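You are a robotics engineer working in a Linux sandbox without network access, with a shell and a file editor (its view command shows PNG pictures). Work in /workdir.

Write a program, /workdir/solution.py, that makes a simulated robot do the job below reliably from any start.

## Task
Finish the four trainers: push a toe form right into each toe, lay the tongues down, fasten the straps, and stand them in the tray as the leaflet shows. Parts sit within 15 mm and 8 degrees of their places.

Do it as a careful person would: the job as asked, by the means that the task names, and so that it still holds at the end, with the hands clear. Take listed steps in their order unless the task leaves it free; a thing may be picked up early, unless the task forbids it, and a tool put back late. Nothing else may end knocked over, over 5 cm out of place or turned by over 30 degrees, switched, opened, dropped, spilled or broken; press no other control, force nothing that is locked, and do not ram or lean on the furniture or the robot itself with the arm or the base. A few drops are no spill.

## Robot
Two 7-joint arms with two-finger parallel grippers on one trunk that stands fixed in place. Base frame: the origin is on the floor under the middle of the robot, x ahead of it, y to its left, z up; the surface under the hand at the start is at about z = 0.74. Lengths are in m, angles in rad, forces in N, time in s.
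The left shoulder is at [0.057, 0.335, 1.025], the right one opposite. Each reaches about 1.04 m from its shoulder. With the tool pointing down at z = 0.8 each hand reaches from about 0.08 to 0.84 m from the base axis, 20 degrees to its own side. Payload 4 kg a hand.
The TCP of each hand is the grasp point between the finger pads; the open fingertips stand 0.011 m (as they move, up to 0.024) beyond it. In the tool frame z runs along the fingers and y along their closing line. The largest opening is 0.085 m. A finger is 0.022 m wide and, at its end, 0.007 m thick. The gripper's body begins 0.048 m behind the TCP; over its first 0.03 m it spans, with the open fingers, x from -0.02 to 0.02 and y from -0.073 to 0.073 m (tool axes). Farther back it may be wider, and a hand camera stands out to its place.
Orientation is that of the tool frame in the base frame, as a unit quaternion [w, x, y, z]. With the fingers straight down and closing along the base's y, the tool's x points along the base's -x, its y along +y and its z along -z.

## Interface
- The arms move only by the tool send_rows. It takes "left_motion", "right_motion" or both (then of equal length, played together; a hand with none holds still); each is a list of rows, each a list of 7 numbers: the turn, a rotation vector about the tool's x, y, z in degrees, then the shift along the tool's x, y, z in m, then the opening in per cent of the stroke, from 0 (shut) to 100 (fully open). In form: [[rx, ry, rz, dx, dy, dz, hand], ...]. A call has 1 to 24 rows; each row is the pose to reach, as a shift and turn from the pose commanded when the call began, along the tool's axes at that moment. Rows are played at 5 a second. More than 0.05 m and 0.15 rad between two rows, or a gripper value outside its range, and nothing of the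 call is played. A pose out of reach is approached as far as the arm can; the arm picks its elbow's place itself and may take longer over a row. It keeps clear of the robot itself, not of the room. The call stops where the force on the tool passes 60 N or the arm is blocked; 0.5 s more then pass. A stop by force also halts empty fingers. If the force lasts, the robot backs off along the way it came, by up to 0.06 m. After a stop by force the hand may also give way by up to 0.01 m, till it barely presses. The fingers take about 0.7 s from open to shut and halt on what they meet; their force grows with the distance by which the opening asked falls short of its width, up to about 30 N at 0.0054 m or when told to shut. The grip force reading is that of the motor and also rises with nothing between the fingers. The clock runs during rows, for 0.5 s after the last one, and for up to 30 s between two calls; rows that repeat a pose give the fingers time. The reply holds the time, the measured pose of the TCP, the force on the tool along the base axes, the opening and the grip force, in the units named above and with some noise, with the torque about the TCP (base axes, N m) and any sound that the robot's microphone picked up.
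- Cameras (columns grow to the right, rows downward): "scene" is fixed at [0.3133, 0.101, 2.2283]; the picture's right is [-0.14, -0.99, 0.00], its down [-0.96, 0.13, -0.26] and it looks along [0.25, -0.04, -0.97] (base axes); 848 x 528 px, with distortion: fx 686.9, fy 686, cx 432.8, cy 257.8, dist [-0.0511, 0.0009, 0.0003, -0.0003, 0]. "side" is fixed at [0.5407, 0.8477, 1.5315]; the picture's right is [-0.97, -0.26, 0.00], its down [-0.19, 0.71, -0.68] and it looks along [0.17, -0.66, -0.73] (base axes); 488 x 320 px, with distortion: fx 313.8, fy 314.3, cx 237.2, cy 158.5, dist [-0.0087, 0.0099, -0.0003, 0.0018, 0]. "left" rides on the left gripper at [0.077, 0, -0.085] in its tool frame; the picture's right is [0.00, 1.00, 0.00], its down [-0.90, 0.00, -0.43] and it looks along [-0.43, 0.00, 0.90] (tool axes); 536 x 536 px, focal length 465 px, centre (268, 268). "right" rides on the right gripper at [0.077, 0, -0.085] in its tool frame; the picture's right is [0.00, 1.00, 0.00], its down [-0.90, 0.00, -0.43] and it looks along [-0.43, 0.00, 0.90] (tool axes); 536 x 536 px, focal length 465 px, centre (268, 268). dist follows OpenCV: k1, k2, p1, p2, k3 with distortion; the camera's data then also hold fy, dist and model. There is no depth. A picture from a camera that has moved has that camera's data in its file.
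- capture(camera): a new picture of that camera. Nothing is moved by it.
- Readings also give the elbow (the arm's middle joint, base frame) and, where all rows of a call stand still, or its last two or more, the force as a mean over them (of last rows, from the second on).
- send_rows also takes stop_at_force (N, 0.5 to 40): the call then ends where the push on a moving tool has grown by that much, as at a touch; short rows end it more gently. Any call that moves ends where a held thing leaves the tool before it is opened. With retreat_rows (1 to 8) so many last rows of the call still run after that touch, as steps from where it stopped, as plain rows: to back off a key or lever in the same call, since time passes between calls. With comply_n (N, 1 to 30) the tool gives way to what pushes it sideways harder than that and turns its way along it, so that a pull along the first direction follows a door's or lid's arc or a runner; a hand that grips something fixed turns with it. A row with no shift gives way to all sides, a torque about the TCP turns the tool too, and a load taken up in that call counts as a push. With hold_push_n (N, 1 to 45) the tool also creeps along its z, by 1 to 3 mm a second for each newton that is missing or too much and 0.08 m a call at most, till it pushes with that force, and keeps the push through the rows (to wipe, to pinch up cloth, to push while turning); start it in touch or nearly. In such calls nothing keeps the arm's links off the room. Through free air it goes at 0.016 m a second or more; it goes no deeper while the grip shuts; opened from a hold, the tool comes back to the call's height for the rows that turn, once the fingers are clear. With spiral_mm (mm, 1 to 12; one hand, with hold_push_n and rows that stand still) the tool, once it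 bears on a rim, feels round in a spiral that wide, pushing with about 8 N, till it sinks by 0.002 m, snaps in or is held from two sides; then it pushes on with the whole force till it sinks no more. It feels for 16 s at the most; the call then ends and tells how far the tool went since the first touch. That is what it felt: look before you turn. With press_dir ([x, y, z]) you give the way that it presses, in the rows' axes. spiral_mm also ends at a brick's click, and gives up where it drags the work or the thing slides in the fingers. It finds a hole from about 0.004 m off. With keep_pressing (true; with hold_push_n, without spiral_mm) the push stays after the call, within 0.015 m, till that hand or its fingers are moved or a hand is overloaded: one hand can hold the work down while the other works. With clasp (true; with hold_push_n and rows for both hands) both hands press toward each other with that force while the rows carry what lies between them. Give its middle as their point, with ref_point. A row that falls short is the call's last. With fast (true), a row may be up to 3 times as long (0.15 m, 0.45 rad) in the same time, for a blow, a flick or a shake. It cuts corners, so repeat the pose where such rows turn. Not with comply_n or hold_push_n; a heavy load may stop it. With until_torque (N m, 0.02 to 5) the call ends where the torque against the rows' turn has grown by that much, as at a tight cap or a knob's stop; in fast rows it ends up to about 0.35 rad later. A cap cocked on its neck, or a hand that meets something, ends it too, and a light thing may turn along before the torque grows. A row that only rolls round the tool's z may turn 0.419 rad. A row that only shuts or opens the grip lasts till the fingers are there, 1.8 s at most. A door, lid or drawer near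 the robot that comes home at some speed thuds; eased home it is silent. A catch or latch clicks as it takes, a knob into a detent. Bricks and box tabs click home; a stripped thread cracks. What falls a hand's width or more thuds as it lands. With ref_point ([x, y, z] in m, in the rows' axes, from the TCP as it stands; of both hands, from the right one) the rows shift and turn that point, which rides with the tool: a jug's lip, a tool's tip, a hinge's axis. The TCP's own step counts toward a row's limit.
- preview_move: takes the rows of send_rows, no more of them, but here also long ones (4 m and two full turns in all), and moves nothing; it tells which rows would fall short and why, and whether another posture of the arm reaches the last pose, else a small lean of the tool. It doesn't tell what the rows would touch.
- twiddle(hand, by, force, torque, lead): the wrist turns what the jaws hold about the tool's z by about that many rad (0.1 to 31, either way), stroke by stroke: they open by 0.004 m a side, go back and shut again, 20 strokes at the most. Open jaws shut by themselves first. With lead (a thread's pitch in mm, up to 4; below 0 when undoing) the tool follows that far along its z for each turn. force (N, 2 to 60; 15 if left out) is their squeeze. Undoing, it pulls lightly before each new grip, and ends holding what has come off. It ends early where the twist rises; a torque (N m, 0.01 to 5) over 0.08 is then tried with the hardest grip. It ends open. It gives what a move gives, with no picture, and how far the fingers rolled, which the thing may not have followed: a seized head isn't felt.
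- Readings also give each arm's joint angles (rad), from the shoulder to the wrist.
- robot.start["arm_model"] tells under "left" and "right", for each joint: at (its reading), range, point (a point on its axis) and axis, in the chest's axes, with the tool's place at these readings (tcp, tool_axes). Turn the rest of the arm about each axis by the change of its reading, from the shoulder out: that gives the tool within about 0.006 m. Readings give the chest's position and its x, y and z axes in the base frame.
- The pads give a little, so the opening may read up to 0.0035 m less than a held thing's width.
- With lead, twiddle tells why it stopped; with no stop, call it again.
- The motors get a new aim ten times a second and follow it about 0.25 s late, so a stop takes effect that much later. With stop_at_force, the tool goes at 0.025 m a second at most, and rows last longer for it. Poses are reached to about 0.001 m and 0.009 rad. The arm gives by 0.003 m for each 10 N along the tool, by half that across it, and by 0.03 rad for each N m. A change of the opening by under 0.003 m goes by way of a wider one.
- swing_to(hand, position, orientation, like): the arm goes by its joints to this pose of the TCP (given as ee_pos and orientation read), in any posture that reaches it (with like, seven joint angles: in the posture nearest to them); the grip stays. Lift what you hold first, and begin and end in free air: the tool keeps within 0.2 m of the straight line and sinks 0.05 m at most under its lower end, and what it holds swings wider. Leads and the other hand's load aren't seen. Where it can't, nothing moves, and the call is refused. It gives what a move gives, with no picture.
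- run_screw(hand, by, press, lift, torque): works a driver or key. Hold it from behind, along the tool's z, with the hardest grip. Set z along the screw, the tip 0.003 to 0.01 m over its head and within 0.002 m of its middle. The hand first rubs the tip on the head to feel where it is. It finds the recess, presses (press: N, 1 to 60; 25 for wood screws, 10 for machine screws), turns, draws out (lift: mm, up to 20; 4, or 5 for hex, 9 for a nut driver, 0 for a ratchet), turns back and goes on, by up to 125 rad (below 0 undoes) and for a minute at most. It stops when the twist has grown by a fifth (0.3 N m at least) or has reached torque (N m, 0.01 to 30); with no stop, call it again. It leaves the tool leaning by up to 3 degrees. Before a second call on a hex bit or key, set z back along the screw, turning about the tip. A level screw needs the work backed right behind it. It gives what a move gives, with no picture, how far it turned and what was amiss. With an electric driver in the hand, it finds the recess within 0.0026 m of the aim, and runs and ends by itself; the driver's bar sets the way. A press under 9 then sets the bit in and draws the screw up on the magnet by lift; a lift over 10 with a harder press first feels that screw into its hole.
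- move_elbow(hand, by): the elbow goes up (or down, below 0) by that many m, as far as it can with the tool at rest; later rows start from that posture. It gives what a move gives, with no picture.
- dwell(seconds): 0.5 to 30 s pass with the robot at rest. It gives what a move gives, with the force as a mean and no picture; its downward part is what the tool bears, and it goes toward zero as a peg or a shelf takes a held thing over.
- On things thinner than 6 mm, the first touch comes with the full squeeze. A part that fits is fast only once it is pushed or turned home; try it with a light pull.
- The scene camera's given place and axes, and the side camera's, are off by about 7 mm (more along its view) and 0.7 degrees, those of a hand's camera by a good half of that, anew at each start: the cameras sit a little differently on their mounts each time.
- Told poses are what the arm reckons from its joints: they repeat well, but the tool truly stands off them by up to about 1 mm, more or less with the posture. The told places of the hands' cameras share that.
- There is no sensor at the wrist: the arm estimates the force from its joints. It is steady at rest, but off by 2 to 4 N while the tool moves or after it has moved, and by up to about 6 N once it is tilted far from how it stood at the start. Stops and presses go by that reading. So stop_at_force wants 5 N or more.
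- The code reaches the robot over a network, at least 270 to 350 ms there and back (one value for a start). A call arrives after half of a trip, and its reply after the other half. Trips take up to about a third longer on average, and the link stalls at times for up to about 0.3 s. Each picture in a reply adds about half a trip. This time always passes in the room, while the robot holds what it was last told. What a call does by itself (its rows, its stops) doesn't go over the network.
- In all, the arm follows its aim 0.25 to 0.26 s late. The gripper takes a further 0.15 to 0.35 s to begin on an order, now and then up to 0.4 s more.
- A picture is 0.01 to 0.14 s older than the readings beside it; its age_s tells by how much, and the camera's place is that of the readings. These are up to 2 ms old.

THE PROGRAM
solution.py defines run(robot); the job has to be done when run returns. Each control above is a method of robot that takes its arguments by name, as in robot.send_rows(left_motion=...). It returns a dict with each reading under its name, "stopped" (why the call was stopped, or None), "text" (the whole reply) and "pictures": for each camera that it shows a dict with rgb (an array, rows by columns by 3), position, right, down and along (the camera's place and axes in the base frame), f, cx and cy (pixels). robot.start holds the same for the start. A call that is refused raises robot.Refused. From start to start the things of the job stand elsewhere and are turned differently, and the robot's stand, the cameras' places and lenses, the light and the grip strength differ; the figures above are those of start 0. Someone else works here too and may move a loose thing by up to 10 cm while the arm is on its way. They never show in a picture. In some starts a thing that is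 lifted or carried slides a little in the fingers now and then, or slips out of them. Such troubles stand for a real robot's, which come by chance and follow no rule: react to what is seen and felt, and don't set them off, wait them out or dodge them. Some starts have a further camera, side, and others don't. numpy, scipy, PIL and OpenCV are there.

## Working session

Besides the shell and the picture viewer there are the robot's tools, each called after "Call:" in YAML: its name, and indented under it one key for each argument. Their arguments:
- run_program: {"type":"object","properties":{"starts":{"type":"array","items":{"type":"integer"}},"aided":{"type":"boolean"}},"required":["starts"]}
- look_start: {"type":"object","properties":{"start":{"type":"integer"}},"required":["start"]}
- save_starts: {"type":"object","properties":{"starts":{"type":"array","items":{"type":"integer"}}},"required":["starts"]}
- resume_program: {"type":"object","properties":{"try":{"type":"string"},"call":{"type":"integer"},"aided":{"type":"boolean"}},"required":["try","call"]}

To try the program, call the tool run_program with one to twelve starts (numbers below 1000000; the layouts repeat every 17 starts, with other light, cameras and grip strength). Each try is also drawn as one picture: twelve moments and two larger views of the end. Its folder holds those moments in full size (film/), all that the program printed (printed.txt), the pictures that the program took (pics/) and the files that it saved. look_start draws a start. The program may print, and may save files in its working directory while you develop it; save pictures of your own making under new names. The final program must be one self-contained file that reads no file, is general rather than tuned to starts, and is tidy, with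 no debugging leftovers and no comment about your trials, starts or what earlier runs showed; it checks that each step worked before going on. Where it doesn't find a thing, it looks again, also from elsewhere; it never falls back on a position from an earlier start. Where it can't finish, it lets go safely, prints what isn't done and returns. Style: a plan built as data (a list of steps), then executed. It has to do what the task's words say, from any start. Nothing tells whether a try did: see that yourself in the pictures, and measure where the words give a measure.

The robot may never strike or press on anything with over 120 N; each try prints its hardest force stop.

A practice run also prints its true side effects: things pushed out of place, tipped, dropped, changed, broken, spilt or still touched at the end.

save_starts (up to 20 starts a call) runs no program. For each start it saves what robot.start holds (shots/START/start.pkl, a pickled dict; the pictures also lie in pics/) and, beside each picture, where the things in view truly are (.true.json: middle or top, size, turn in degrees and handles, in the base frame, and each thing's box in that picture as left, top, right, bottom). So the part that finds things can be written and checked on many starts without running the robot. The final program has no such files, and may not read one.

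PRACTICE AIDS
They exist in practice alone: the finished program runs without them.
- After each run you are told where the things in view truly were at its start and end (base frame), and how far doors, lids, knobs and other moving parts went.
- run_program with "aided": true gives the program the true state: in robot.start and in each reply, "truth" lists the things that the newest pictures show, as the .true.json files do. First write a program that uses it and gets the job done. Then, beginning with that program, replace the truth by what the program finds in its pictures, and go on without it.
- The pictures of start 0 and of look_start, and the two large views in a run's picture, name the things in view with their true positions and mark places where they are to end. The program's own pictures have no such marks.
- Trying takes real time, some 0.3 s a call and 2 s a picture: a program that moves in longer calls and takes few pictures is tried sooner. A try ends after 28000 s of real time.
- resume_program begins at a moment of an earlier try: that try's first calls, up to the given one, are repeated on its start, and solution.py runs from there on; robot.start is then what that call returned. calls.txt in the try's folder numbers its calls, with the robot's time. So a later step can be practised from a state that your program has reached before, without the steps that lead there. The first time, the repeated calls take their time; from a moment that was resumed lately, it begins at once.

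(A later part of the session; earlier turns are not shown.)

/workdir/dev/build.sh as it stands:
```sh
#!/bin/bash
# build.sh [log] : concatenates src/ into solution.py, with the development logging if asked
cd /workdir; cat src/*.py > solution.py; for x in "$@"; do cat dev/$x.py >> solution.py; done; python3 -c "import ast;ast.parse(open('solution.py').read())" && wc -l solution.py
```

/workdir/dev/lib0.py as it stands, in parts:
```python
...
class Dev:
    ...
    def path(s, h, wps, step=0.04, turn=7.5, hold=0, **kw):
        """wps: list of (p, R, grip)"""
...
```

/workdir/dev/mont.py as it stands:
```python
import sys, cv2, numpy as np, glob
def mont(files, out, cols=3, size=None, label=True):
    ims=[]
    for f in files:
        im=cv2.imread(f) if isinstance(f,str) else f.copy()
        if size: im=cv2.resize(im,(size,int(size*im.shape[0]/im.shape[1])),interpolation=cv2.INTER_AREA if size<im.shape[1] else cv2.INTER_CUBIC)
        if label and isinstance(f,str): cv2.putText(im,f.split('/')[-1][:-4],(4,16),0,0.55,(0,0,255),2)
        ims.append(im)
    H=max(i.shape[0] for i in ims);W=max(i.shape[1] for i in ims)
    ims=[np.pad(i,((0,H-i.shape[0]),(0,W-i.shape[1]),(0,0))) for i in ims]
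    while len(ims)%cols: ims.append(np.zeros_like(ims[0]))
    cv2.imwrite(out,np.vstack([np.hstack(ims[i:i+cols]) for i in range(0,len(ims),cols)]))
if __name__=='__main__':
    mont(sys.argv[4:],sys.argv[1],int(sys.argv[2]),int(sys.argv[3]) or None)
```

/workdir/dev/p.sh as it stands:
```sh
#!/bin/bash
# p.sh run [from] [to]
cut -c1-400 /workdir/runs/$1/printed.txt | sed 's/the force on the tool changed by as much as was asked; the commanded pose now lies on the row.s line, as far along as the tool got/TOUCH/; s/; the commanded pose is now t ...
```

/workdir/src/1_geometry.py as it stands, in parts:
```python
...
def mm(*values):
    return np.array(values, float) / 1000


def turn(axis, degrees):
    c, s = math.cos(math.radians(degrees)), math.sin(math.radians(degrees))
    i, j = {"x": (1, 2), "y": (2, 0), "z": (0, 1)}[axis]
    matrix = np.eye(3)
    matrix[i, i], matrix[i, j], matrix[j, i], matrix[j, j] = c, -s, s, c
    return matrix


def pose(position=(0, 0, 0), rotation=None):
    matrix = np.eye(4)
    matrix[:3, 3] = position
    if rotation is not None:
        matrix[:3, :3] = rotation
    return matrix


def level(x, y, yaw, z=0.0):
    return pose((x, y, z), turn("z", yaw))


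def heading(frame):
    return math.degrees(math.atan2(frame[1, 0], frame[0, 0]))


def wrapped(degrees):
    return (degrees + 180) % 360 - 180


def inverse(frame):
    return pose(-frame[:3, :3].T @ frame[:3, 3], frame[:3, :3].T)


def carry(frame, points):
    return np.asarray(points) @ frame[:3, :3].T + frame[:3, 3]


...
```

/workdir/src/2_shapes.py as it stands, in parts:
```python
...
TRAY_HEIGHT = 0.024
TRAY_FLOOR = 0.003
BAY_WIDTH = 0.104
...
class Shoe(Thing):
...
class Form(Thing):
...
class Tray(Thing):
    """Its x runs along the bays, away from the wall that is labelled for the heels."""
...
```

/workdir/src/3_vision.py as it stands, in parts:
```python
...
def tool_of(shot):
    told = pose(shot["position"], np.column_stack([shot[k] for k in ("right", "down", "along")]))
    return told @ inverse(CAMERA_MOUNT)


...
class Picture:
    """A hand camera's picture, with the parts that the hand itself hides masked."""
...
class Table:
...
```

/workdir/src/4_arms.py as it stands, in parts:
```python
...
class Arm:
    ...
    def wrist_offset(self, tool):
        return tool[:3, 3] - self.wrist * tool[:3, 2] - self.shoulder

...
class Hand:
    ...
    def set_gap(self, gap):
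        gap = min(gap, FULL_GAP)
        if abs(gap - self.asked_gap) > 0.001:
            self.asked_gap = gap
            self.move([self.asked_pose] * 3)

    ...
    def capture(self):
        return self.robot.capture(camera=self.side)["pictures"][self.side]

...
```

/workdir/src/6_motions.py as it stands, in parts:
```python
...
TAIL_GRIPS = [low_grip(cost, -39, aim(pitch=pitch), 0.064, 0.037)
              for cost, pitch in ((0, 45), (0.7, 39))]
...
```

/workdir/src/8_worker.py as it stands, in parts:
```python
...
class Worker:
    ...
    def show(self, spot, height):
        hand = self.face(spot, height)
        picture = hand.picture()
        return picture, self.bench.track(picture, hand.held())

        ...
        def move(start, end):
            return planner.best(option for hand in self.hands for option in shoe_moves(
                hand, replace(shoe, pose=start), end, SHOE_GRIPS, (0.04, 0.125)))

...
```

```bash
cd /workdir && dev/p.sh 009_start12 | grep -v recover | head -125
```

```text
#14 t36 read_label
   #15 REFUSED swing_to it found no way there; nothing moved
   #17 REFUSED swing_to it found no way there; nothing moved
  #22 saw blue right (0.655,0.543,9) err(-0.3,0.1,0.2) T/S [60.0, 86.0]
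#22 t67 put_form_in blue right
  #24 saw form (0.895,0.481,-174) err(0.1,-0.3,0.7)
#24 t71 pick_form form [left cost 0.9 at [0.874 0.478 0.815] yaw 6 tilt 20 roll -0]
     gap 0.0558
#32 t90 set_form_down [left cost 3.7 at [0.612 0.13  0.803] yaw -176 tilt 20 roll -0]
      #35 TRUE MOVE toe form0 [0.596 0.129 0.798] -> [0.595 0.128 0.765] yaw -87.0 tilt 0
  #41 saw form (0.595,0.128,4) err(0.2,0.0,-0.2) z0.745 tilt0
#41 t122 pick_form form [left cost 1.2 at [0.54  0.124 0.819] yaw 4 tilt 45 roll 0]
     gap 0.0377
  #51 saw blue right (0.656,0.544,10) err(0.6,0.7,0.8) T/S [60.0]
  #62 saw blue right (0.659,0.545,9) err(0.4,0.8,0.3) T/S [60.0, 86.2] form [-8. -6. 50.] tilt 16
#62 t169 stroke blue right form_pushes 15
   #67 row 14 (left hand): TOUCH [-3.0, -2.6, -0.4]
      #68 TRUE MOVE toe form0 [0.65  0.536 0.791] -> [0.687 0.543 0.79 ] yaw -81.0 tilt 17
      #68 TRUE MOVE blue right [0.659 0.544 0.793] -> [0.696 0.55  0.793] yaw -81.0 tilt 0
  #74 saw blue right (0.696,0.550,9) err(0.0,-0.3,-0.1) T/S [60.0, 86.4] form [-10.  -6.  50.] tilt 17
  #76 saw blue left (0.633,0.385,2) err(-0.1,0.6,0.6) T/S [60.0, 86.0]
#76 t197 put_form_in blue left
  #78 saw form (0.843,0.291,-90) err(0.4,0.4,0.8)
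#78 t201 pick_form form [left cost 1.8 at [0.839 0.303 0.821] yaw -92 tilt 16 roll -12]
     gap 0.0493
#86 t223 set_form_down [left cost 2.3 at [0.682 0.13  0.809] yaw 2 tilt 16 roll -12]
      #89 TRUE MOVE toe form1 [0.693 0.134 0.792] -> [0.694 0.134 0.769] yaw -87.0 tilt 7
   #89 row 8 (left hand): TOUCH [-1.8, -1.2, -0.8]
  #95 saw form (0.694,0.130,5) err(0.2,-0.1,-0.7) z0.745 tilt0
#95 t246 pick_form form [left cost 1.9 at [0.639 0.125 0.819] yaw 5 tilt 45 roll 0]
   #103 row 1 (left hand): the held thing left the tool [0.1, -2.6, -0.4]
toe form in the blue left: the left hand was stopped on its way
  #108 saw blue left (0.633,0.385,2) err(0.4,0.6,0.6) T/S [60.0, 86.0]
#108 t273 put_form_in blue left
  #111 saw form (0.877,-0.179,93) err(-0.3,6.1,178.2)
#111 t281 pick_form form [right cost 4.1 at [ 0.871 -0.194  0.826] yaw 100 tilt 28 roll 20]
      #117 TRUE MOVE toe form2 [ 0.877 -0.185  0.76 ] -> [ 0.886 -0.182  0.762] yaw -175.0 tilt 4
   #118 row 4 (right hand): the held thing left the tool [-0.5, 0.6, -1.4]
toe form in the blue left: the right hand was stopped on its way
  #123 saw blue left (0.633,0.385,1) err(0.4,0.6,0.3) T/S [60.0, 86.0]
#123 t314 put_form_in blue left
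  #127 saw form (0.851,-0.360,-96) err(-0.4,-0.6,-0.0)
#127 t324 pick_form form [right cost 2.1 at [ 0.843 -0.351  0.819] yaw -96 tilt 12 roll -12]
     gap 0.0503
#135 t346 set_form_down [right cost 2.5 at [0.693 0.026 0.807] yaw 4 tilt 12 roll -12]
      #138 TRUE MOVE toe form3 [0.701 0.031 0.795] -> [0.7   0.031 0.768] yaw -86.0 tilt 7
   #138 row 8 (right hand): TOUCH [-0.4, -1.0, -2.5]
  #144 saw form (0.701,0.026,5) err(0.6,-0.6,-1.0) z0.745 tilt0
#144 t367 pick_form form [left cost 1.7 at [0.646 0.022 0.819] yaw 5 tilt 45 roll 0]
     gap 0.0381
  #155 saw blue left (0.634,0.384,1) err(0.9,-0.1,0.5) T/S [60.0, 86.0]
  #166 saw blue left (0.638,0.383,1) err(0.5,-0.3,0.3) T/S [60.0, 86.3] form [-1.  6. 48.] tilt 14
#166 t417 stroke blue left form_pushes 15
      #171 TRUE MOVE toe form3 [0.637 0.389 0.788] -> [0.674 0.388 0.782] yaw -84.0 tilt 1
      #172 TRUE MOVE toe form3 [0.674 0.388 0.782] -> [0.693 0.383 0.783] yaw -87.0 tilt 1
  #177 saw blue left (0.643,0.383,1) err(0.9,0.3,0.3) T/S [60.0, 86.6] form [51. -1. 43.] tilt 1
  #180 saw green right (0.661,-0.246,-2) err(0.4,-1.0,-0.5) T/S [60.0, 86.0]
#180 t451 put_form_in green right
  #183 saw form (0.699,0.130,5) err(0.6,0.5,-0.1) z0.745 tilt0
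#183 t459 pick_form form [right cost 1.8 at [0.644 0.126 0.819] yaw 5 tilt 45 roll 0]
     gap 0.0384
  #194 saw green right (0.662,-0.246,-1) err(0.9,-0.7,-0.1) T/S [60.0, 86.0]
  #205 saw green right (0.667,-0.246,-1) err(1.0,-0.7,-0.5) T/S [60.0, 86.2] form [-8. -1. 57.] tilt 17
#205 t507 stroke green right form_pushes 15
      #210 TRUE MOVE toe form1 [ 0.658 -0.246  0.797] -> [ 0.703 -0.248  0.782] yaw -92.0 tilt 2
      #210 TRUE MOVE green right [ 0.666 -0.245  0.793] -> [ 0.68  -0.245  0.793] yaw -92.0 tilt 0
      #211 TRUE MOVE toe form1 [ 0.703 -0.248  0.782] -> [ 0.721 -0.248  0.783] yaw -92.0 tilt 0
  #216 saw green right (0.680,-0.245,-2) err(0.5,-0.2,0.0) T/S [60.0, 86.4] form [41. -2. 43.] tilt 0
  #218 saw green left (0.665,-0.417,27) err(0.2,-0.5,-0.6) T/S [60.0, 86.0]
#218 t537 move_shoe green left [right cost 2.6 at [ 0.611 -0.417  0.888] yaw 37 tilt 10 roll 0]
      #224 TRUE MOVE green left [ 0.665 -0.417  0.793] -> [ 0.668 -0.426  0.793] yaw -65.0 tilt 0
      #226 TRUE MOVE green left [ 0.668 -0.426  0.793] -> [ 0.668 -0.382  0.793] yaw -66.0 tilt 0
  #233 saw green left (0.668,-0.382,24) err(-0.3,-1.0,-0.4) T/S [60.0, 82.4]
#233 t572 put_form_in green left
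  #235 saw form (0.882,-0.179,-86) err(-0.3,-0.4,-0.2)
#235 t576 pick_form form [right cost 3.9 at [ 0.875 -0.175  0.825] yaw -83 tilt 22 roll -20]
      #241 TRUE MOVE toe form2 [ 0.882 -0.179  0.76 ] -> [ 0.891 -0.176  0.761] yaw -175.0 tilt 3
      #242 TRUE MOVE toe form2 [ 0.891 -0.176  0.761] -> [ 0.879 -0.177  0.76 ] yaw -172.0 tilt 0
   #242 row 5 (right hand): the held thing left the tool [-0.3, -1.4, -1.8]
toe form in the green left: the right hand was stopped on its way
  #247 saw green left (0.669,-0.382,23) err(0.6,-0.6,-0.7) T/S [60.0, 82.4]
#247 t608 put_form_in green left
  #249 saw form (0.879,-0.178,-82) err(-0.0,-1.0,0.1)
#249 t613 pick_form form [right cost 3.9 at [ 0.871 -0.174  0.825] yaw -78 tilt 22 roll -20]
      #255 TRUE MOVE toe form2 [ 0.879 -0.177  0.76 ] -> [ 0.888 -0.174  0.761] yaw -170.0 tilt 2
   #256 row 5 (right hand): the held thing left the tool [-0.2, -0.2, -4.5]
toe form in the green left: the right hand was stopped on its way
  #261 saw green left (0.669,-0.382,24) err(0.7,-1.0,-0.3) T/S [60.0, 82.4]
#261 t644 put_form_in green left
#261 t644 search form
  #265 saw form (0.884,-0.174,-79) err(-0.5,-0.5,-0.4)
#265 t653 pick_form form [right cost 3.9 at [ 0.87  -0.168  0.823] yaw -79 tilt 20 roll -20]
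      #271 TRUE MOVE toe form2 [ 0.885 -0.173  0.76 ] -> [ 0.895 -0.171  0.76 ] yaw -167.0 tilt 0
      #272 TRUE MOVE toe form2 [ 0.895 -0.171  0.76 ] -> [ 0.901 -0.168  0.76 ] yaw -165.0 tilt 0
   #272 row 4 (right hand): the held thing left the tool [-1.1, -0.6, -1.4]
toe form in the green left: the right hand was stopped on its way
  #277 saw green left (0.669,-0.381,23) err(1.0,-0.4,-0.5) T/S [60.0, 82.4]
#277 t685 put_form_in green left
#277 t685 search form
  #281 saw form (0.905,-0.168,-77) err(0.1,-1.2,-0.9)
#281 t694 pick_form form [right cost 5.3 at [ 0.89  -0.163  0.825] yaw -77 tilt 24 roll -24]
      #287 TRUE MOVE toe form2 [ 0.905 -0.167  0.76 ] -> [ 0.924 -0.16   0.76 ] yaw -157.0 tilt 0
      #288 TRUE MOVE toe form2 [ 0.924 -0.16   0.76 ] -> [ 0.915 -0.162  0.76 ] yaw -159.0 tilt 0
   #288 row 5 (right hand): the held thing left the tool [-0.5, -1.5, -2.1]
toe form in the green left: the right hand was stopped on its way
  #293 saw green left (0.669,-0.382,23) err(0.7,-1.0,-0.7) T/S [60.0, 82.4]
not done: toe form in the green left
  #296 saw blue right (0.696,0.550,9) err(0.0,0.0,0.3) T/S [60.0, 86.4] form [-10.  -6.  50.] tilt 17
#296 t732 stroke blue right tongue_strokes 7
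   #302 row 6 (left hand): TOUCH [-0.9, -3.5, 1.6]
  #307 saw blue right (0.696,0.550,9) err(-0.0,0.2,0.1) T/S [-0.0, 86.5] form [-9. -6. 50.] tilt 17
  #309 saw blue left (0.643,0.383,1) err(0.9,0.3,-0.2) T/S [60.0, 86.6] form [51. -1. 43.] tilt 1
#309 t761 stroke blue left tongue_strokes 7
  #320 saw blue left (0.643,0.383,1) err(0.9,-0.0,-0.1) T/S [-0.0, 86.6] form [51. -1. 43.] tilt 1
  #323 saw green right (0.680,-0.245,-2) err(0.4,-0.3,0.1) T/S [60.0, 86.4] form [41. -2. 43.] tilt 0
#323 t794 stroke green right tongue_strokes 7
  #334 saw green right (0.680,-0.245,-2) err(-0.1,-0.3,-0.2) T/S [-0.0, 86.5] form [41. -2. 43.] tilt 0
  #336 saw green left (0.669,-0.382,24) err(1.2,-0.8,-0.4) T/S [60.0, 82.4]
#336 t824 stroke green left tongue_strokes 7
  #347 saw green left (0.668,-0.382,23) err(0.2,-1.2,-0.7) T/S [-0.0, 82.4]
  #350 saw blue right (0.696,0.551,9) err(0.4,0.6,-0.2) T/S [-0.0, 86.5] form [-9. -6. 50.] tilt 17
#350 t857 stroke blue right strap_strokes 9
  #361 saw blue right (0.697,0.551,9) err(0.9,1.0,0.0) T/S [-0.0, -0.0] form [-9. -6. 50.] tilt 17
  #363 saw blue left (0.642,0.383,1) err(0.4,0.3,0.0) T/S [-0.0, 86.6] form [51. -1. 43.] tilt 1
#363 t887 stroke blue left strap_strokes 9
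```

```bash
cd /workdir && cat > dev/inhand.py <<'EOF'
import sys; sys.path.insert(0,'/workdir/dev')
from env import *
for run in sys.argv[1:]:
    for f in sorted(glob.glob(f'/workdir/runs/{run}/cap_*.pkl')):
        d=pickle.load(open(f,'rb'))
        if d['load'] and d['load'][0]=='Form':
            tool=tool_of(d['shot']); F=tool@d['load'][1]['pose']
            ts=[t for t in d['truth'] if t['name']=='toe form']
            if not ts: continue
            t=min(ts,key=lambda t:math.dist(t['centre'],F[:3,3]))
            print(run,f[-7:-4],d['tag'][:25],'centre in nominal',np.round(carry(inverse(F),t['centre'])*1000,1),'tilt',t['tilt'],'nominal tilt %.0f'%math.degrees(math.acos(F[2,2])),'dyaw %.0f'%wrapped(t['yaw']+90-heading(F)),'gap',d['gap'])
EOF
python3 dev/inhand.py 009_start1 009_start7 009_start12; ls runs/009_start7/pics | head -50 | tr '\n' ' '; python3 -c "
import pickle
d=pickle.load(open('/workdir/runs/009_start7/cap_109.pkl','rb'))
for t in d['truth']: print(t)"
```

```text
009_start1 031 look_at<put_form_in<fill< centre in nominal [ 3.2 -0.3 21. ] tilt 6 nominal tilt 5 dyaw 0 gap 0.0363
009_start1 034 glance<put_form_in<fill<c centre in nominal [ 2.3 -1.3 20.8] tilt 42 nominal tilt 42 dyaw 0 gap 0.0363
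009_start1 127 look_at<put_form_in<fill< centre in nominal [ 1.3  0.6 19.9] tilt 11 nominal tilt 11 dyaw 0 gap 0.0359
009_start1 130 glance<put_form_in<fill<c centre in nominal [ 2.3  0.2 20.4] tilt 42 nominal tilt 42 dyaw 1 gap 0.0359
009_start7 033 look_at<put_form_in<fill< centre in nominal [-1.1 -0.1 20. ] tilt 12 nominal tilt 12 dyaw -0 gap 0.0372
009_start7 036 glance<put_form_in<fill<c centre in nominal [-1.5  0.4 20.6] tilt 42 nominal tilt 42 dyaw -0 gap 0.0372
009_start7 109 look_at<put_form_in<fill< centre in nominal [ 0.  -0.3 22.2] tilt 5 nominal tilt 5 dyaw 0 gap 0.0389
009_start7 112 glance<put_form_in<fill<c centre in nominal [ 0.   0.3 23. ] tilt 42 nominal tilt 42 dyaw 0 gap 0.0389
009_start12 051 look_at<put_form_in<fill< centre in nominal [ 0.8  0.2 22.1] tilt 11 nominal tilt 12 dyaw 1 gap 0.0377
009_start12 054 glance<put_form_in<fill<c centre in nominal [ 0.7  0.3 22.2] tilt 42 nominal tilt 42 dyaw 1 gap 0.0377
009_start12 155 look_at<put_form_in<fill< centre in nominal [-0.2  0.3 21.8] tilt 12 nominal tilt 12 dyaw 1 gap 0.0381
009_start12 158 glance<put_form_in<fill<c centre in nominal [ 0.3  0.2 22.8] tilt 42 nominal tilt 42 dyaw 0 gap 0.0381
009_start12 194 look_at<put_form_in<fill< centre in nominal [-1.6 -0.  23.5] tilt 11 nominal tilt 12 dyaw -0 gap 0.0384
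009_start12 197 glance<put_form_in<fill<c centre in nominal [-0.7 -0.  22.6] tilt 42 nominal tilt 42 dyaw 0 gap 0.0384
000_left.json 000_left.png 000_right.json 000_right.png 000_scene.json 000_scene.png 000_side.json 000_side.png 007_left.json 007_left.png 010_left.json 010_left.png 012_left.json 012_left.png 016_right.json 016_right.png 018_right.json 018_right.png 021_right.json 021_right.png 024_right.json 024_right.png 028_left.json 028_left.png 031_left.json 031_left.png 036_left.json 036_left.png 044_left.json 044_left.png 048_left.json 048_left.png 058_left.json 058_left.png 063_left.json 063_left.png 072_left.json 072_left.png 074_left.json 074_left.png 078_right.json 078_right.png 083_right.json 083_right.png 098_right.json 098_right.png 101_right.json 101_right.png 103_right.json 103_right.png {'name': 'pair tray', 'centre': [0.702, 0.077, 0.752], 'size': [0.424, 0.262, 0.024], 'yaw': 92.0, 'tilt': 0, 'foot_top_z': [0.74, 0.764]}
{'name': 'blue left trainer', 'centre': [0.713, 0.369, 0.793], 'size': [0.086, 0.238, 0.106], 'yaw': -86.0, 'tilt': 0, 'foot_top_z': [0.74, 0.846]}
{'name': 'toe form', 'centre': [0.756, 0.49, 0.783], 'size': [0.059, 0.115, 0.04], 'yaw': -92.0, 'tilt': 1, 'foot_top_z': [0.762, 0.804]}
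{'name': 'blue right trainer', 'centre': [0.706, 0.491, 0.793], 'size': [0.086, 0.238, 0.106], 'yaw': -91.0, 'tilt': 0, 'foot_top_z': [0.74, 0.846]}
{'name': 'toe form', 'centre': [0.883, 0.368, 0.76], 'size': [0.059, 0.115, 0.04], 'yaw': -179.0, 'tilt': 0, 'foot_top_z': [0.74, 0.78]}
{'name': 'green left trainer', 'centre': [0.673, -0.352, 0.793], 'size': [0.086, 0.238, 0.106], 'yaw': -89.0, 'tilt': 0, 'foot_top_z': [0.74, 0.846]}
{'name': 'toe form', 'centre': [0.957, -0.19, 0.76], 'size': [0.059, 0.115, 0.04], 'yaw': -85.0, 'tilt': 0, 'foot_top_z': [0.74, 0.78]}
{'name': 'green right trainer', 'centre': [0.706, -0.227, 0.793], 'size': [0.086, 0.238, 0.106], 'yaw': -89.0, 'tilt': 0, 'foot_top_z': [0.74, 0.846]}
{'name': 'toe form', 'centre': [0.7, 0.242, 1.006], 'size': [0.059, 0.115, 0.04], 'yaw': -90.0, 'tilt': 5, 'foot_top_z': [0.981, 1.032]}
{'name': 'blue left strap end', 'centre': [0.722, 0.292, 0.88], 'moves': 'turns', 'axis': [1.0, 0.08, 0.0], 'pivot': [0.721, 0.304, 0.851], 'now': 68.8, 'shut_open': [0.0, 70.0]}
{'name': 'blue left strap', 'centre': [0.721, 0.31, 0.824], 'handles': [[0.722, 0.303, 0.843]], 'moves': 'turns', 'axis': [1.0, 0.08, 0.0], 'pivot': [0.719, 0.331, 0.802], 'now': 86.0, 'shut_open': [0.0, 88.0]}
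{'name': 'blue left inner collar', 'centre': [0.681, 0.338, 0.812], 'moves': 'turns', 'axis': [1.0, -0.01, -0.09], 'pivot': [0.688, 0.334, 0.798], 'now': -0.0, 'shut_open': [0.0, 28.0]}
{'name': 'blue left tongue', 'centre': [0.737, 0.371, 0.845], 'handles': [[0.74, 0.372, 0.872]], 'moves': 'turns', 'axis': [-0.08, 1.0, 0.0], 'pivot': [0.744, 0.372, 0.808], 'now': 60.0, 'shut_open': [0.0, 75.0]}
{'name': 'blue left outer collar', 'centre': [0.677, 0.395, 0.812], 'moves': 'turns', 'axis': [-0.98, -0.17, 0.09], 'pivot': [0.683, 0.4, 0.798], 'now': -0.0, 'shut_open': [0.0, 28.0]}
{'name': 'blue right outer collar', 'centre': [0.671, 0.462, 0.812], 'moves': 'turns', 'axis': [0.99, -0.1, -0.09], 'pivot': [0.677, 0.457, 0.798], 'now': -0.0, 'shut_open': [0.0, 28.0]}
{'name': 'blue right tongue', 'centre': [0.73, 0.49, 0.845], 'handles': [[0.733, 0.489, 0.872]], 'moves': 'turns', 'axis': [0.01, 1.0, 0.0], 'pivot': [0.737, 0.49, 0.808], 'now': 60.0, 'shut_open': [0.0, 75.0]}
```

```bash
cd /workdir && ls runs/009_start7 runs/009_start7/film | grep -v cap_ | tr '\n' ' '; sed -n 108,130p runs/009_start7/calls.txt | cut -c1-200; ls runs/009_start7/pics/*.png | sed 's/.*\///' | tr '\n' ' ' | cut -c1-900
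```

```text
runs/009_start7: calls.txt film film.png pics printed.txt solution.py  runs/009_start7/film: 00_0s.png 01_34s.png 02_84s.png 03_114s.png 04_170s.png 05_216s.png 06_312s.png 07_389s.png 08_540s.png 09_675s.png 10_882s.png 11_979s.png 108 269.3 s swing_to
109 269.6 s capture
110 274.2 s swing_to
111 275.6 s send_rows
112 275.9 s capture
113 277.8 s send_rows
114 283.4 s send_rows
115 286.1 s send_rows
116 288.1 s send_rows
117 289.5 s send_rows
118 291.7 s send_rows
119 295.1 s swing_to
120 295.3 s capture
121 297.1 s swing_to
122 297.4 s capture
123 300.2 s send_rows
124 303.9 s swing_to
125 305.5 s send_rows
126 305.8 s capture
127 307.9 s send_rows
128 310.1 s send_rows
129 312.3 s send_rows
130 314.7 s send_rows
000_left.png 000_right.png 000_scene.png 000_side.png 007_left.png 010_left.png 012_left.png 016_right.png 018_right.png 021_right.png 024_right.png 028_left.png 031_left.png 036_left.png 044_left.png 048_left.png 058_left.png 063_left.png 072_left.png 074_left.png 078_right.png 083_right.png 098_right.png 101_right.png 103_right.png 109_left.png 125_left.png 129_left.png 136_left.png 139_left.png 149_left.png 151_left.png 155_left.png 162_left.png 164_left.png 168_right.png 172_right.png 181_left.png 183_left.png 185_left.png 187_left.png 190_left.png 194_right.png 197_left.png 201_right.png 204_left.png 207_right.png 211_left.png 214_right.png 217_left.png 221_right.png 223_right.png 226_left.png 229_right.png 233_left.png 236_right.png 239_left.png 243_right.png 246_left.png 249_right.png 252_left.png 257_left.png 264_left.png 266_left.png 271_left.png 278_left.png 281_right.png 286_r
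```

```bash
cd /workdir && cat >> dev/env.py <<'EOF'
def caps(run):
    """the captures of a run: dicts with rgb filled in, keyed by call number"""
    fs=sorted(glob.glob(f'/workdir/runs/{run}/cap_*.pkl'),key=lambda f:int(f.split('_')[-1][:-4]))
    ps=sorted((p for p in glob.glob(f'/workdir/runs/{run}/pics/*.png') if '/000_' not in p),key=lambda p:int(p.split('/')[-1].split('_')[0]))
    out={}
    for f,p in zip(fs,ps):
        d=pickle.load(open(f,'rb')); d['png']=p; out[int(f.split('_')[-1][:-4])]=d
    assert len(fs)==len(ps),(len(fs),len(ps))
    return out
def rgb_of(d): return cv2.imread(d['png'])[:,:,::-1].copy()
def pic_of(d): return Picture(dict(d['shot'],rgb=rgb_of(d)),d['mount'],d['gap'])
EOF
cat > dev/show.py <<'EOF'
import sys; sys.path.insert(0,'/workdir/dev')
from env import *
# show.py cols size run:n,n,n run:n ...
ims=[]
for a in sys.argv[3:]:
    run,ns=a.split(':'); C=caps(run)
    for n in ns.split(','):
        im=cv2.imread(C[int(n)]['png']); cv2.putText(im,f'{run[4:]} #{n}',(5,20),0,0.7,(0,0,255),2); ims.append(cv2.resize(im,(int(sys.argv[2]),)*2,interpolation=cv2.INTER_AREA))
c=int(sys.argv[1]); ims+=[np.zeros_like(ims[0])]*(-len(ims)%c)
cv2.imwrite('/workdir/v/show.png',np.vstack([np.hstack(ims[i:i+c]) for i in range(0,len(ims),c)]))
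EOF
python3 dev/show.py 3 500 009_start7:109,112,122,126 009_start12:62,66
```

```text
(no output)
```

View /workdir/v/show.png

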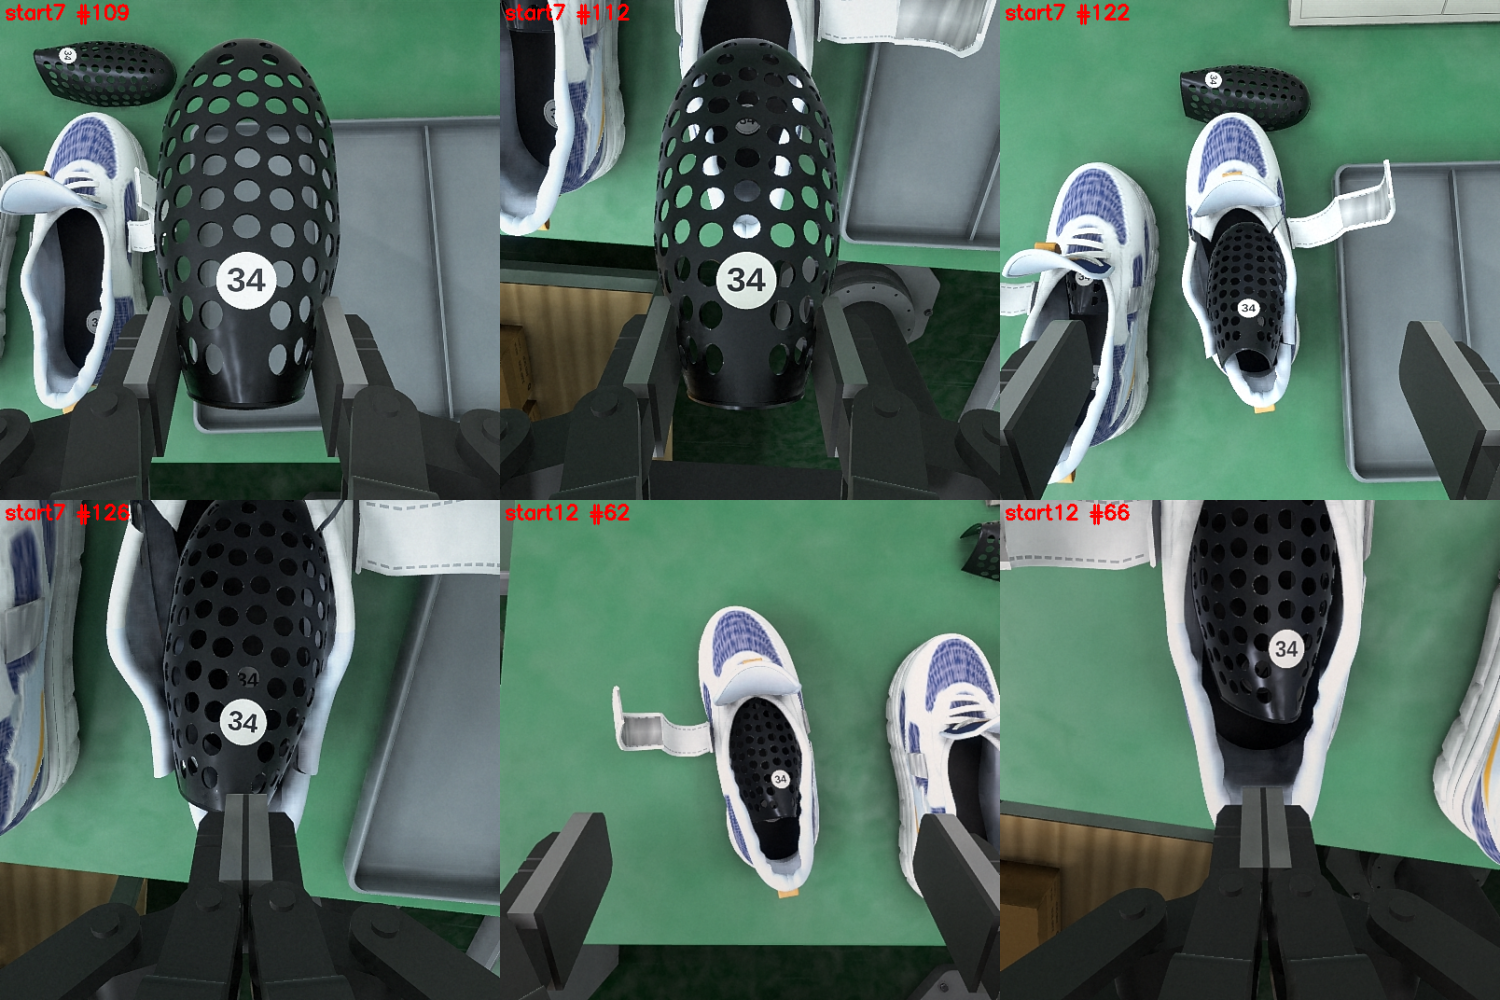

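```bash
cd /workdir && python3 - <<'EOF'
import pickle
s=pickle.load(open('shots/0/start.pkl','rb'))
import numpy as np, json
def conv(o):
    if isinstance(o,dict): return {k:conv(v) for k,v in o.items()}
    if isinstance(o,np.ndarray): return o.tolist()
    if isinstance(o,(list,tuple)): return [conv(v) for v in o]
    return o
open('dev/x0.py','w').write('''

# ================= experiment base =================
_ARM = %r
np.set_printoptions(precision=1, suppress=True, linewidth=200)
import traceback as _tb
class Spy:
    def __init__(s, r):
        s.r = r; s.start = dict(r.start); s.start.setdefault('arm_model', _ARM); s.Refused = r.Refused; s.n = 0; s.truth = s.start.get('truth', []); s.rep = s.start
    def __getattr__(s, name):
        f = getattr(s.r, name)
        def call(**kw):
            s.n += 1; rep = f(**kw)
            if name != 'capture': s.rep = rep
            if rep.get('truth'): s.truth = rep['truth']
            if rep['stopped']: print('   #%%d STOP' %% s.n, str(rep['stopped'])[:70])
            return rep
        return call
    def named(s, name): return [t for t in s.truth if t['name'] == name]
    def frame(s, t): return level(*t['centre'][:2], t['yaw'] + 90, 0.74)
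    def form_near(s, p): return min(s.named('toe form'), key=lambda t: math.dist(t['centre'], p))
    def part(s, shoe, name):
        t = s.named(shoe[:-7] + name); return t[0]['now'] if t else -99
    def state(s, shoe, T0, hand):
        t = s.named(shoe)[0]; T = s.frame(t); f = s.form_near(np.array(t['centre']) + (0, 0, 0.03))
        return 'shoe d%%s y%%.0f t%%d | form %%s t%%d y%%.0f | col %%.0f %%.0f str %%.0f ton %%.0f | F%%s g%%.1f' %% (carry(inverse(T0), t['centre'])[:2].round(3) * 1000, wrapped(heading(T) - heading(T0)), t['tilt'],
            (carry(inverse(T), f['centre']) * 1000).round(), f['tilt'], wrapped(f['yaw'] + 90 - heading(T)), s.part(shoe, 'inner collar'), s.part(shoe, 'outer collar'), s.part(shoe, 'strap'), s.part(shoe, 'tongue'), s.rep[hand.side + '_contact_force'], hand.gap * 1000)
def truth_worker(spy):
    W = Worker(spy); B = W.bench; spy.capture(camera='scene'); refresh(W, spy); return W
def refresh(W, spy):
    B = W.bench; P = lambda t: level(*t['centre'][:2], t['yaw'] + 90, t['foot_top_z'][0])
    for t in spy.truth:
        if t['name'].endswith('trainer'):
            old = [s for s in B.shoes if str(s) == t['name']]
            if old: old[0].pose = P(t)
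            else: B.shoes.append(Shoe(P(t), t['name'].split()[0], 1 if 'right' in t['name'] else -1))
    B.forms = [Form(P(t)) for t in spy.named('toe form') if t['foot_top_z'][0] < 0.75]
    if spy.named('pair tray'): B.tray = Tray(P(spy.named('pair tray')[0]))
    B.table = Table(0.486 if B.tray.pose[0, 3] < 0.675 else 0.536, -0.482, 0.782)
def run(robot):
    spy = Spy(robot)
    try: experiment(spy)
    except Exception: print(_tb.format_exc())
    print(' ' * 1500 + '.')
''' % conv(s['arm_model']))
EOF
sed -i 's/TRAY_FLOOR = 0.003/TRAY_FLOOR = 0.005/' src/2_shapes.py
cat > dev/x1.py <<'EOF'
def experiment(spy):
    W = truth_worker(spy); hand = W.hands[0]; hand.asked_gap = 0
    name = 'blue left trainer'; T0 = spy.frame(spy.named(name)[0])
    S = level(0.715, 0.369, 4.8, 0.74)
    load = inverse(TAIL_GRIPS[1].tool)
    def nose_at(x, z, dip): return S @ pose(mm(x, 0, z), turn("y", dip)) @ pose(mm(-57.5, 0, 0)) @ inverse(load)
    way = np.array([(-5, 110, 50), (-5, 80, 50), (-5, 60, 50), (8, 42, 50), (22, 28, 45), (32, 27, 35)], float)
    for a, b in zip(way, way[1:]):
        for p in np.linspace(a, b, 5)[1:]:
            hand.move([nose_at(*p)], 0.005, touch=20)
            print(p, spy.state(name, T0, hand))
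EOF
dev/build.sh x0 x1
```

```text
1750 solution.py
```

Call:
resume_program:
  try: "009_start7"
  call: 113
  aided: true

```text
start 7: the program ran to its end; ended at 301 s after 21 calls; force stops 0; side effects: none; picture: runs/010_start7/film.png
truly, at the start (base frame, m): pair tray middle [0.702, 0.077, 0.752], turned 92.0 degrees; blue left trainer middle [0.713, 0.369, 0.793], turned -86.0 degrees; toe form middle [1.005, 0.399, 0.76], turned -76.0 degrees; blue right trainer middle [0.698, 0.489, 0.793], turned -90.0 degrees; toe form middle [0.883, 0.368, 0.76], turned -179.0 degrees; green left trainer middle [0.673, -0.352, 0.793], turned -89.0 degrees; toe form middle [0.957, -0.19, 0.76], turned -85.0 degrees; green right trainer middle [0.706, -0.227, 0.793], turned -89.0 degrees; toe form middle [0.894, -0.353, 0.76], turned 23.0 degrees; green right strap end middle [0.708, -0.15, 0.88], turned to 68.8 degrees (shut 0.0, open 70.0); green right inner collar middle [0.67, -0.2, 0.812], turned to -0.0 degrees (shut 0.0, open 28.0); green right strap middle [0.707, -0.167, 0.824], turned to 86.0 degrees (shut 0.0, open 88.0); green right outer collar middle [0.672, -0.257, 0.812], turned to -0.0 degrees (shut 0.0, open 28.0); green right tongue middle [0.73, -0.227, 0.845], turned to 60.0 degrees (shut 0.0, open 75.0); blue left strap end middle [0.722, 0.292, 0.88], turned to 68.8 degrees (shut 0.0, open 70.0); green left outer collar middle [0.638, -0.323, 0.812], turned to -0.0 degrees (shut 0.0, open 28.0)
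truly, at the end (base frame, m): pair tray middle [0.702, 0.077, 0.752], turned 92.0 degrees; blue left trainer middle [0.74, 0.372, 0.793], turned -84.0 degrees; toe form middle [0.756, 0.49, 0.783], turned -92.0 degrees; blue right trainer middle [0.706, 0.491, 0.793], turned -91.0 degrees; toe form middle [0.883, 0.368, 0.76], turned -179.0 degrees; green left trainer middle [0.673, -0.352, 0.793], turned -89.0 degrees; toe form middle [0.957, -0.19, 0.76], turned -85.0 degrees; green right trainer middle [0.706, -0.227, 0.793], turned -89.0 degrees; toe form middle [0.74, 0.369, 0.788], turned -95.0 degrees; blue left inner collar middle [0.708, 0.341, 0.812], turned to -0.0 degrees (shut 0.0, open 28.0); blue left outer collar middle [0.702, 0.397, 0.812], turned to -0.0 degrees (shut 0.0, open 28.0); blue left tongue middle [0.763, 0.375, 0.845], turned to 60.0 degrees (shut 0.0, open 75.0); blue left strap middle [0.749, 0.313, 0.824], turned to 87.5 degrees (shut 0.0, open 88.0); blue right outer collar middle [0.671, 0.462, 0.812], turned to -0.0 degrees (shut 0.0, open 28.0); blue left strap end middle [0.751, 0.293, 0.878], turned to 70.0 degrees (shut 0.0, open 70.0); blue right tongue middle [0.73, 0.49, 0.845], turned to 60.0 degrees (shut 0.0, open 75.0)
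truly, parts that move: green right strap end turns from 0 (shut) to 70 (open) degrees: 68.8 at the start, 68.8 to 68.8 on the way, 68.8 at the end; green right inner collar turns from 0 (shut) to 28 (open) degrees: -0 at the start, -0 to -0 on the way, -0 at the end; green right strap turns from 0 (shut) to 88 (open) degrees: 86 at the start, 86 to 86 on the way, 86 at the end; green right outer collar turns from 0 (shut) to 28 (open) degrees: -0 at the start, -0 to -0 on the way, -0 at the end; green right tongue turns from 0 (shut) to 75 (open) degrees: 60 at the start, 60 to 60 on the way, 60 at the end; blue left strap end turns from 0 (shut) to 70 (open) degrees: 68.8 at the start, 68.8 to 70.4 on the way, 70 at the end; green left outer collar turns from 0 (shut) to 28 (open) degrees: -0 at the start, -0 to -0 on the way, -0 at the end; blue left inner collar turns from 0 (shut) to 28 (open) degrees: -0 at the start, -0 to 15.2 on the way, -0 at the end
-25.   1.  99.] t27 y0 | col 15 16 str 88 ton 60 | F[-4.2, 0.4, 7.5] g28.3
[15.  35.  47.5] shoe d[27. -2.] y1 t1 | form [-24.   3.  94.] t26 y-1 | col 15 24 str 88 ton 60 | F[-2.2, 3.6, 8.6] g27.5
   #16 STOP stopped in row 1 (left hand): the held thing left the tool; the comman
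[18.5 31.5 46.2] shoe d[27.  1.] y2 t0 | form [-0. -3. 48.] t15 y-11 | col -0 -0 str 88 ton 60 | F[-0.4, 0.7, -0.3] g0.0
[22. 28. 45.] shoe d[27.  1.] y2 t0 | form [-0. -3. 48.] t15 y-11 | col -0 -0 str 88 ton 60 | F[1.0, 0.4, -0.3] g0.0
[24.5 27.8 42.5] shoe d[27.  1.] y2 t0 | form [-0. -3. 48.] t15 y-11 | col -0 -0 str 88 ton 60 | F[1.0, 1.2, 0.6] g0.0
[27.  27.5 40. ] shoe d[27.  1.] y2 t0 | form [-0. -3. 48.] t15 y-11 | col -0 -0 str 88 ton 60 | F[-0.5, -1.0, 1.2] g0.0
[29.5 27.2 37.5] shoe d[27.  1.] y2 t0 | form [-0. -3. 48.] t15 y-11 | col -0 -0 str 88 ton 60 | F[-0.2, 0.3, -0.3] g0.0
[32. 27. 35.] shoe d[27.  1.] y2 t0 | form [-0. -3. 48.] t15 y-11 | col -0 -0 str 88 ton 60 | F[0.8, -0.7, -0.8] g0.0
                                                                                                                                                                                                                                                                                                                                                                                                                                                                                                                                                                                                                                                                                                                                                                                                                                                                                                                                                                                                                                                                                                                                                                                                                                                                                                                                                                                                                                                                                                                                                            .
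```

```bash
cd /workdir && dev/p.sh 010_start7 | head -18; ls runs/010_start7/film
```

```text
[ -5.  102.5  50. ] shoe d[ 0. -0.] y0 t0 | form [-24.  -0. 161.] t50 y1 | col -0 -0 str 86 ton 60 | F[1.1, -0.4, 0.8] g38.9
[-5. 95. 50.] shoe d[ 0. -0.] y0 t0 | form [-23.  -0. 153.] t50 y1 | col -0 -0 str 86 ton 60 | F[0.6, -0.1, 0.3] g38.9
[-5.  87.5 50. ] shoe d[ 0. -0.] y0 t0 | form [-24.  -0. 146.] t50 y1 | col -0 -0 str 86 ton 60 | F[0.4, 0.7, 0.1] g38.9
[-5. 80. 50.] shoe d[ 0. -0.] y0 t0 | form [-24.  -0. 139.] t50 y1 | col -0 -0 str 86 ton 60 | F[1.1, -1.1, 0.7] g38.9
[-5. 75. 50.] shoe d[ 0. -0.] y0 t0 | form [-23.  -0. 134.] t50 y1 | col -0 -0 str 86 ton 60 | F[0.5, 0.8, 0.1] g38.9
[-5. 70. 50.] shoe d[ 0. -0.] y0 t0 | form [-24.  -0. 128.] t50 y1 | col -0 -0 str 86 ton 60 | F[0.0, 0.7, 0.9] g38.9
[-5. 65. 50.] shoe d[ 0. -0.] y0 t0 | form [-24.  -0. 124.] t50 y1 | col -0 -0 str 86 ton 60 | F[-0.4, 0.0, -0.1] g38.9
[-5. 60. 50.] shoe d[ 0. -0.] y0 t0 | form [-23.  -0. 120.] t49 y1 | col 4 1 str 86 ton 60 | F[-0.8, 0.3, 1.0] g38.9
[-1.8 55.5 50. ] shoe d[ 1. -0.] y0 t0 | form [-19.   0. 115.] t39 y1 | col 6 5 str 86 ton 60 | F[-2.3, 0.8, 5.2] g34.0
[ 1.5 51.  50. ] shoe d[ 9. -1.] y0 t0 | form [-21.   0. 107.] t34 y1 | col 9 8 str 86 ton 60 | F[-2.2, 0.2, 2.7] g31.3
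[ 4.8 46.5 50. ] shoe d[16. -1.] y0 t0 | form [-23.   1. 102.] t32 y1 | col 11 10 str 86 ton 60 | F[-1.5, 1.5, 2.8] g29.2
[ 8. 42. 50.] shoe d[22. -1.] y0 t0 | form [-24.   1. 100.] t29 y1 | col 14 13 str 86 ton 60 | F[-2.3, 0.3, 4.1] g28.3
[11.5 38.5 48.8] shoe d[24. -1.] y1 t0 | form [-25.   1.  99.] t27 y0 | col 15 16 str 88 ton 60 | F[-4.2, 0.4, 7.5] g28.3
[15.  35.  47.5] shoe d[27. -2.] y1 t1 | form [-24.   3.  94.] t26 y-1 | col 15 24 str 88 ton 60 | F[-2.2, 3.6, 8.6] g27.5
   #16 STOP stopped in row 1 (left hand): the held thing left the tool; the comman
[18.5 31.5 46.2] shoe d[27.  1.] y2 t0 | form [-0. -3. 48.] t15 y-11 | col -0 -0 str 88 ton 60 | F[-0.4, 0.7, -0.3] g0.0
[22. 28. 45.] shoe d[27.  1.] y2 t0 | form [-0. -3. 48.] t15 y-11 | col -0 -0 str 88 ton 60 | F[1.0, 0.4, -0.3] g0.0
[24.5 27.8 42.5] shoe d[27.  1.] y2 t0 | form [-0. -3. 48.] t15 y-11 | col -0 -0 str 88 ton 60 | F[1.0, 1.2, 0.6] g0.0
00_0s.png
01_26s.png
02_56s.png
03_71s.png
04_93s.png
05_114s.png
06_138s.png
07_170s.png
08_203s.png
09_227s.png
10_278s.png
11_301s.png
```

```bash
cd /workdir && cat > dev/x1.py <<'EOF'
def experiment(spy):
    W = truth_worker(spy); hand = W.hands[0]; hand.asked_gap = 0
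    name = 'blue left trainer'; T0 = spy.frame(spy.named(name)[0])
    S = level(0.715, 0.369, 4.8, 0.74)
    load = inverse(TAIL_GRIPS[1].tool)
    def nose_at(x, z, dip): return S @ pose(mm(x, 0, z), turn("y", dip)) @ pose(mm(-57.5, 0, 0)) @ inverse(load)
    way = np.array([(-15, 100, 55), (-15, 70, 65), (-8, 50, 65), (0, 28, 65), (12, 27, 54), (20, 27, 45), (32, 26, 35), (44, 25, 26), (56,25,20), (66,24,15)], float)
    hand.move([nose_at(*way[0])], 0.005)
    for a, b in zip(way, way[1:]):
        for p in np.linspace(a, b, 4)[1:]:
            hand.move([nose_at(*p)], 0.005, touch=20)
            print(p, spy.state(name, T0, hand), '%.3f' % (hand.arm.reach - np.linalg.norm(hand.arm.wrist_offset(nose_at(*p)))))
    hand.set_gap(hand.gap + 0.007); print(spy.state(name, T0, hand))
    for k in range(5):
        hand.move([hand.asked_pose @ pose((0, 0, -0.012))], 0.005); print(spy.state(name, T0, hand))
EOF
dev/build.sh x0 x1
```

```text
1754 solution.py
```

Call:
resume_program:
  try: "009_start7"
  call: 113
  aided: true

```text
start 7: the program ran to its end; ended at 321 s after 35 calls; force stops 0; side effects: none; picture: runs/011_start7/film.png
truly, at the start (base frame, m): pair tray middle [0.702, 0.077, 0.752], turned 92.0 degrees; blue left trainer middle [0.713, 0.369, 0.793], turned -86.0 degrees; toe form middle [1.005, 0.399, 0.76], turned -76.0 degrees; blue right trainer middle [0.698, 0.489, 0.793], turned -90.0 degrees; toe form middle [0.883, 0.368, 0.76], turned -179.0 degrees; green left trainer middle [0.673, -0.352, 0.793], turned -89.0 degrees; toe form middle [0.957, -0.19, 0.76], turned -85.0 degrees; green right trainer middle [0.706, -0.227, 0.793], turned -89.0 degrees; toe form middle [0.894, -0.353, 0.76], turned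 23.0 degrees; green right strap end middle [0.708, -0.15, 0.88], turned to 68.8 degrees (shut 0.0, open 70.0); green right inner collar middle [0.67, -0.2, 0.812], turned to -0.0 degrees (shut 0.0, open 28.0); green right strap middle [0.707, -0.167, 0.824], turned to 86.0 degrees (shut 0.0, open 88.0); green right outer collar middle [0.672, -0.257, 0.812], turned to -0.0 degrees (shut 0.0, open 28.0); green right tongue middle [0.73, -0.227, 0.845], turned to 60.0 degrees (shut 0.0, open 75.0); blue left strap end middle [0.722, 0.292, 0.88], turned to 68.8 degrees (shut 0.0, open 70.0); green left outer collar middle [0.638, -0.323, 0.812], turned to -0.0 degrees (shut 0.0, open 28.0)
truly, at the end (base frame, m): pair tray middle [0.702, 0.077, 0.752], turned 92.0 degrees; blue left trainer middle [0.718, 0.371, 0.793], turned -86.0 degrees; toe form middle [0.756, 0.49, 0.783], turned -92.0 degrees; blue right trainer middle [0.706, 0.491, 0.793], turned -91.0 degrees; toe form middle [0.883, 0.368, 0.76], turned -179.0 degrees; green left trainer middle [0.673, -0.352, 0.793], turned -89.0 degrees; toe form middle [0.957, -0.19, 0.76], turned -85.0 degrees; green right trainer middle [0.706, -0.227, 0.793], turned -89.0 degrees; toe form middle [0.721, 0.376, 0.787], turned -87.0 degrees; blue left inner collar middle [0.685, 0.341, 0.812], turned to -0.0 degrees (shut 0.0, open 28.0); blue left outer collar middle [0.681, 0.398, 0.812], turned to -0.0 degrees (shut 0.0, open 28.0); blue left tongue middle [0.741, 0.373, 0.845], turned to 59.9 degrees (shut 0.0, open 75.0); blue left strap middle [0.724, 0.311, 0.824], turned to 87.2 degrees (shut 0.0, open 88.0); blue left strap end middle [0.726, 0.292, 0.879], turned to 69.7 degrees (shut 0.0, open 70.0);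 blue right outer collar middle [0.671, 0.462, 0.812], turned to -0.0 degrees (shut 0.0, open 28.0); blue right tongue middle [0.73, 0.49, 0.845], turned to 60.0 degrees (shut 0.0, open 75.0)
truly, parts that move: green right strap end turns from 0 (shut) to 70 (open) degrees: 68.8 at the start, 68.8 to 68.8 on the way, 68.8 at the end; green right inner collar turns from 0 (shut) to 28 (open) degrees: -0 at the start, -0 to -0 on the way, -0 at the end; green right strap turns from 0 (shut) to 88 (open) degrees: 86 at the start, 86 to 86 on the way, 86 at the end; green right outer collar turns from 0 (shut) to 28 (open) degrees: -0 at the start, -0 to -0 on the way, -0 at the end; green right tongue turns from 0 (shut) to 75 (open) degrees: 60 at the start, 60 to 60 on the way, 60 at the end; blue left strap end turns from 0 (shut) to 70 (open) degrees: 68.8 at the start, 68.8 to 69.7 on the way, 69.7 at the end; green left outer collar turns from 0 (shut) to 28 (open) degrees: -0 at the start, -0 to -0 on the way, -0 at the end; blue left tongue turns from 0 (shut) to 75 (open) degrees: 60 at the start, 59.9 to 60 on the way, 59.9 at the end
F[0.3, -1.2, 4.0] g0.0 0.203
[59.3 24.7 18.3] shoe d[ 5. -0.] y1 t0 | form [ 4.  6. 47.] t11 y2 | col -0 -0 str 86 ton 60 | F[-1.6, -3.3, 7.9] g0.0 0.211
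[62.7 24.3 16.7] shoe d[ 5. -0.] y0 t0 | form [ 4.  6. 47.] t11 y4 | col -0 -0 str 86 ton 60 | F[-4.1, -2.6, 14.2] g0.0 0.218
[66. 24. 15.] shoe d[ 6. -0.] y0 t0 | form [ 4.  6. 47.] t10 y4 | col -0 -0 str 86 ton 60 | F[-4.3, -2.1, 17.1] g0.0 0.226
shoe d[6. 2.] y0 t0 | form [ 4.  5. 47.] t11 y2 | col -0 -0 str 86 ton 60 | F[1.2, -1.0, 2.0] g8.0
shoe d[5. 2.] y0 t0 | form [ 2.  5. 50.] t11 y1 | col -0 -0 str 87 ton 60 | F[3.0, -0.6, 2.6] g8.0
shoe d[5. 2.] y0 t0 | form [ 3.  5. 47.] t12 y-1 | col -0 -0 str 87 ton 60 | F[1.8, 1.5, 0.2] g8.0
shoe d[5. 2.] y0 t0 | form [ 3.  5. 47.] t12 y-1 | col -0 -0 str 87 ton 60 | F[1.8, 0.5, -1.1] g8.0
shoe d[5. 2.] y0 t0 | form [ 3.  5. 47.] t12 y-1 | col -0 -0 str 87 ton 60 | F[1.1, 1.1, 0.9] g8.0
shoe d[5. 2.] y0 t0 | form [ 3.  5. 47.] t12 y-1 | col -0 -0 str 87 ton 60 | F[0.6, 0.6, 0.1] g8.0
                                                                                                                                                                                                                                                                                                                                                                                                                                                                                                                                                                                                                                                                                                                                                                                                                                                                                                                                                                                                                                                                                                                                                                                                                                                                                                                                                                                                                                                                                                                                                            .
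```

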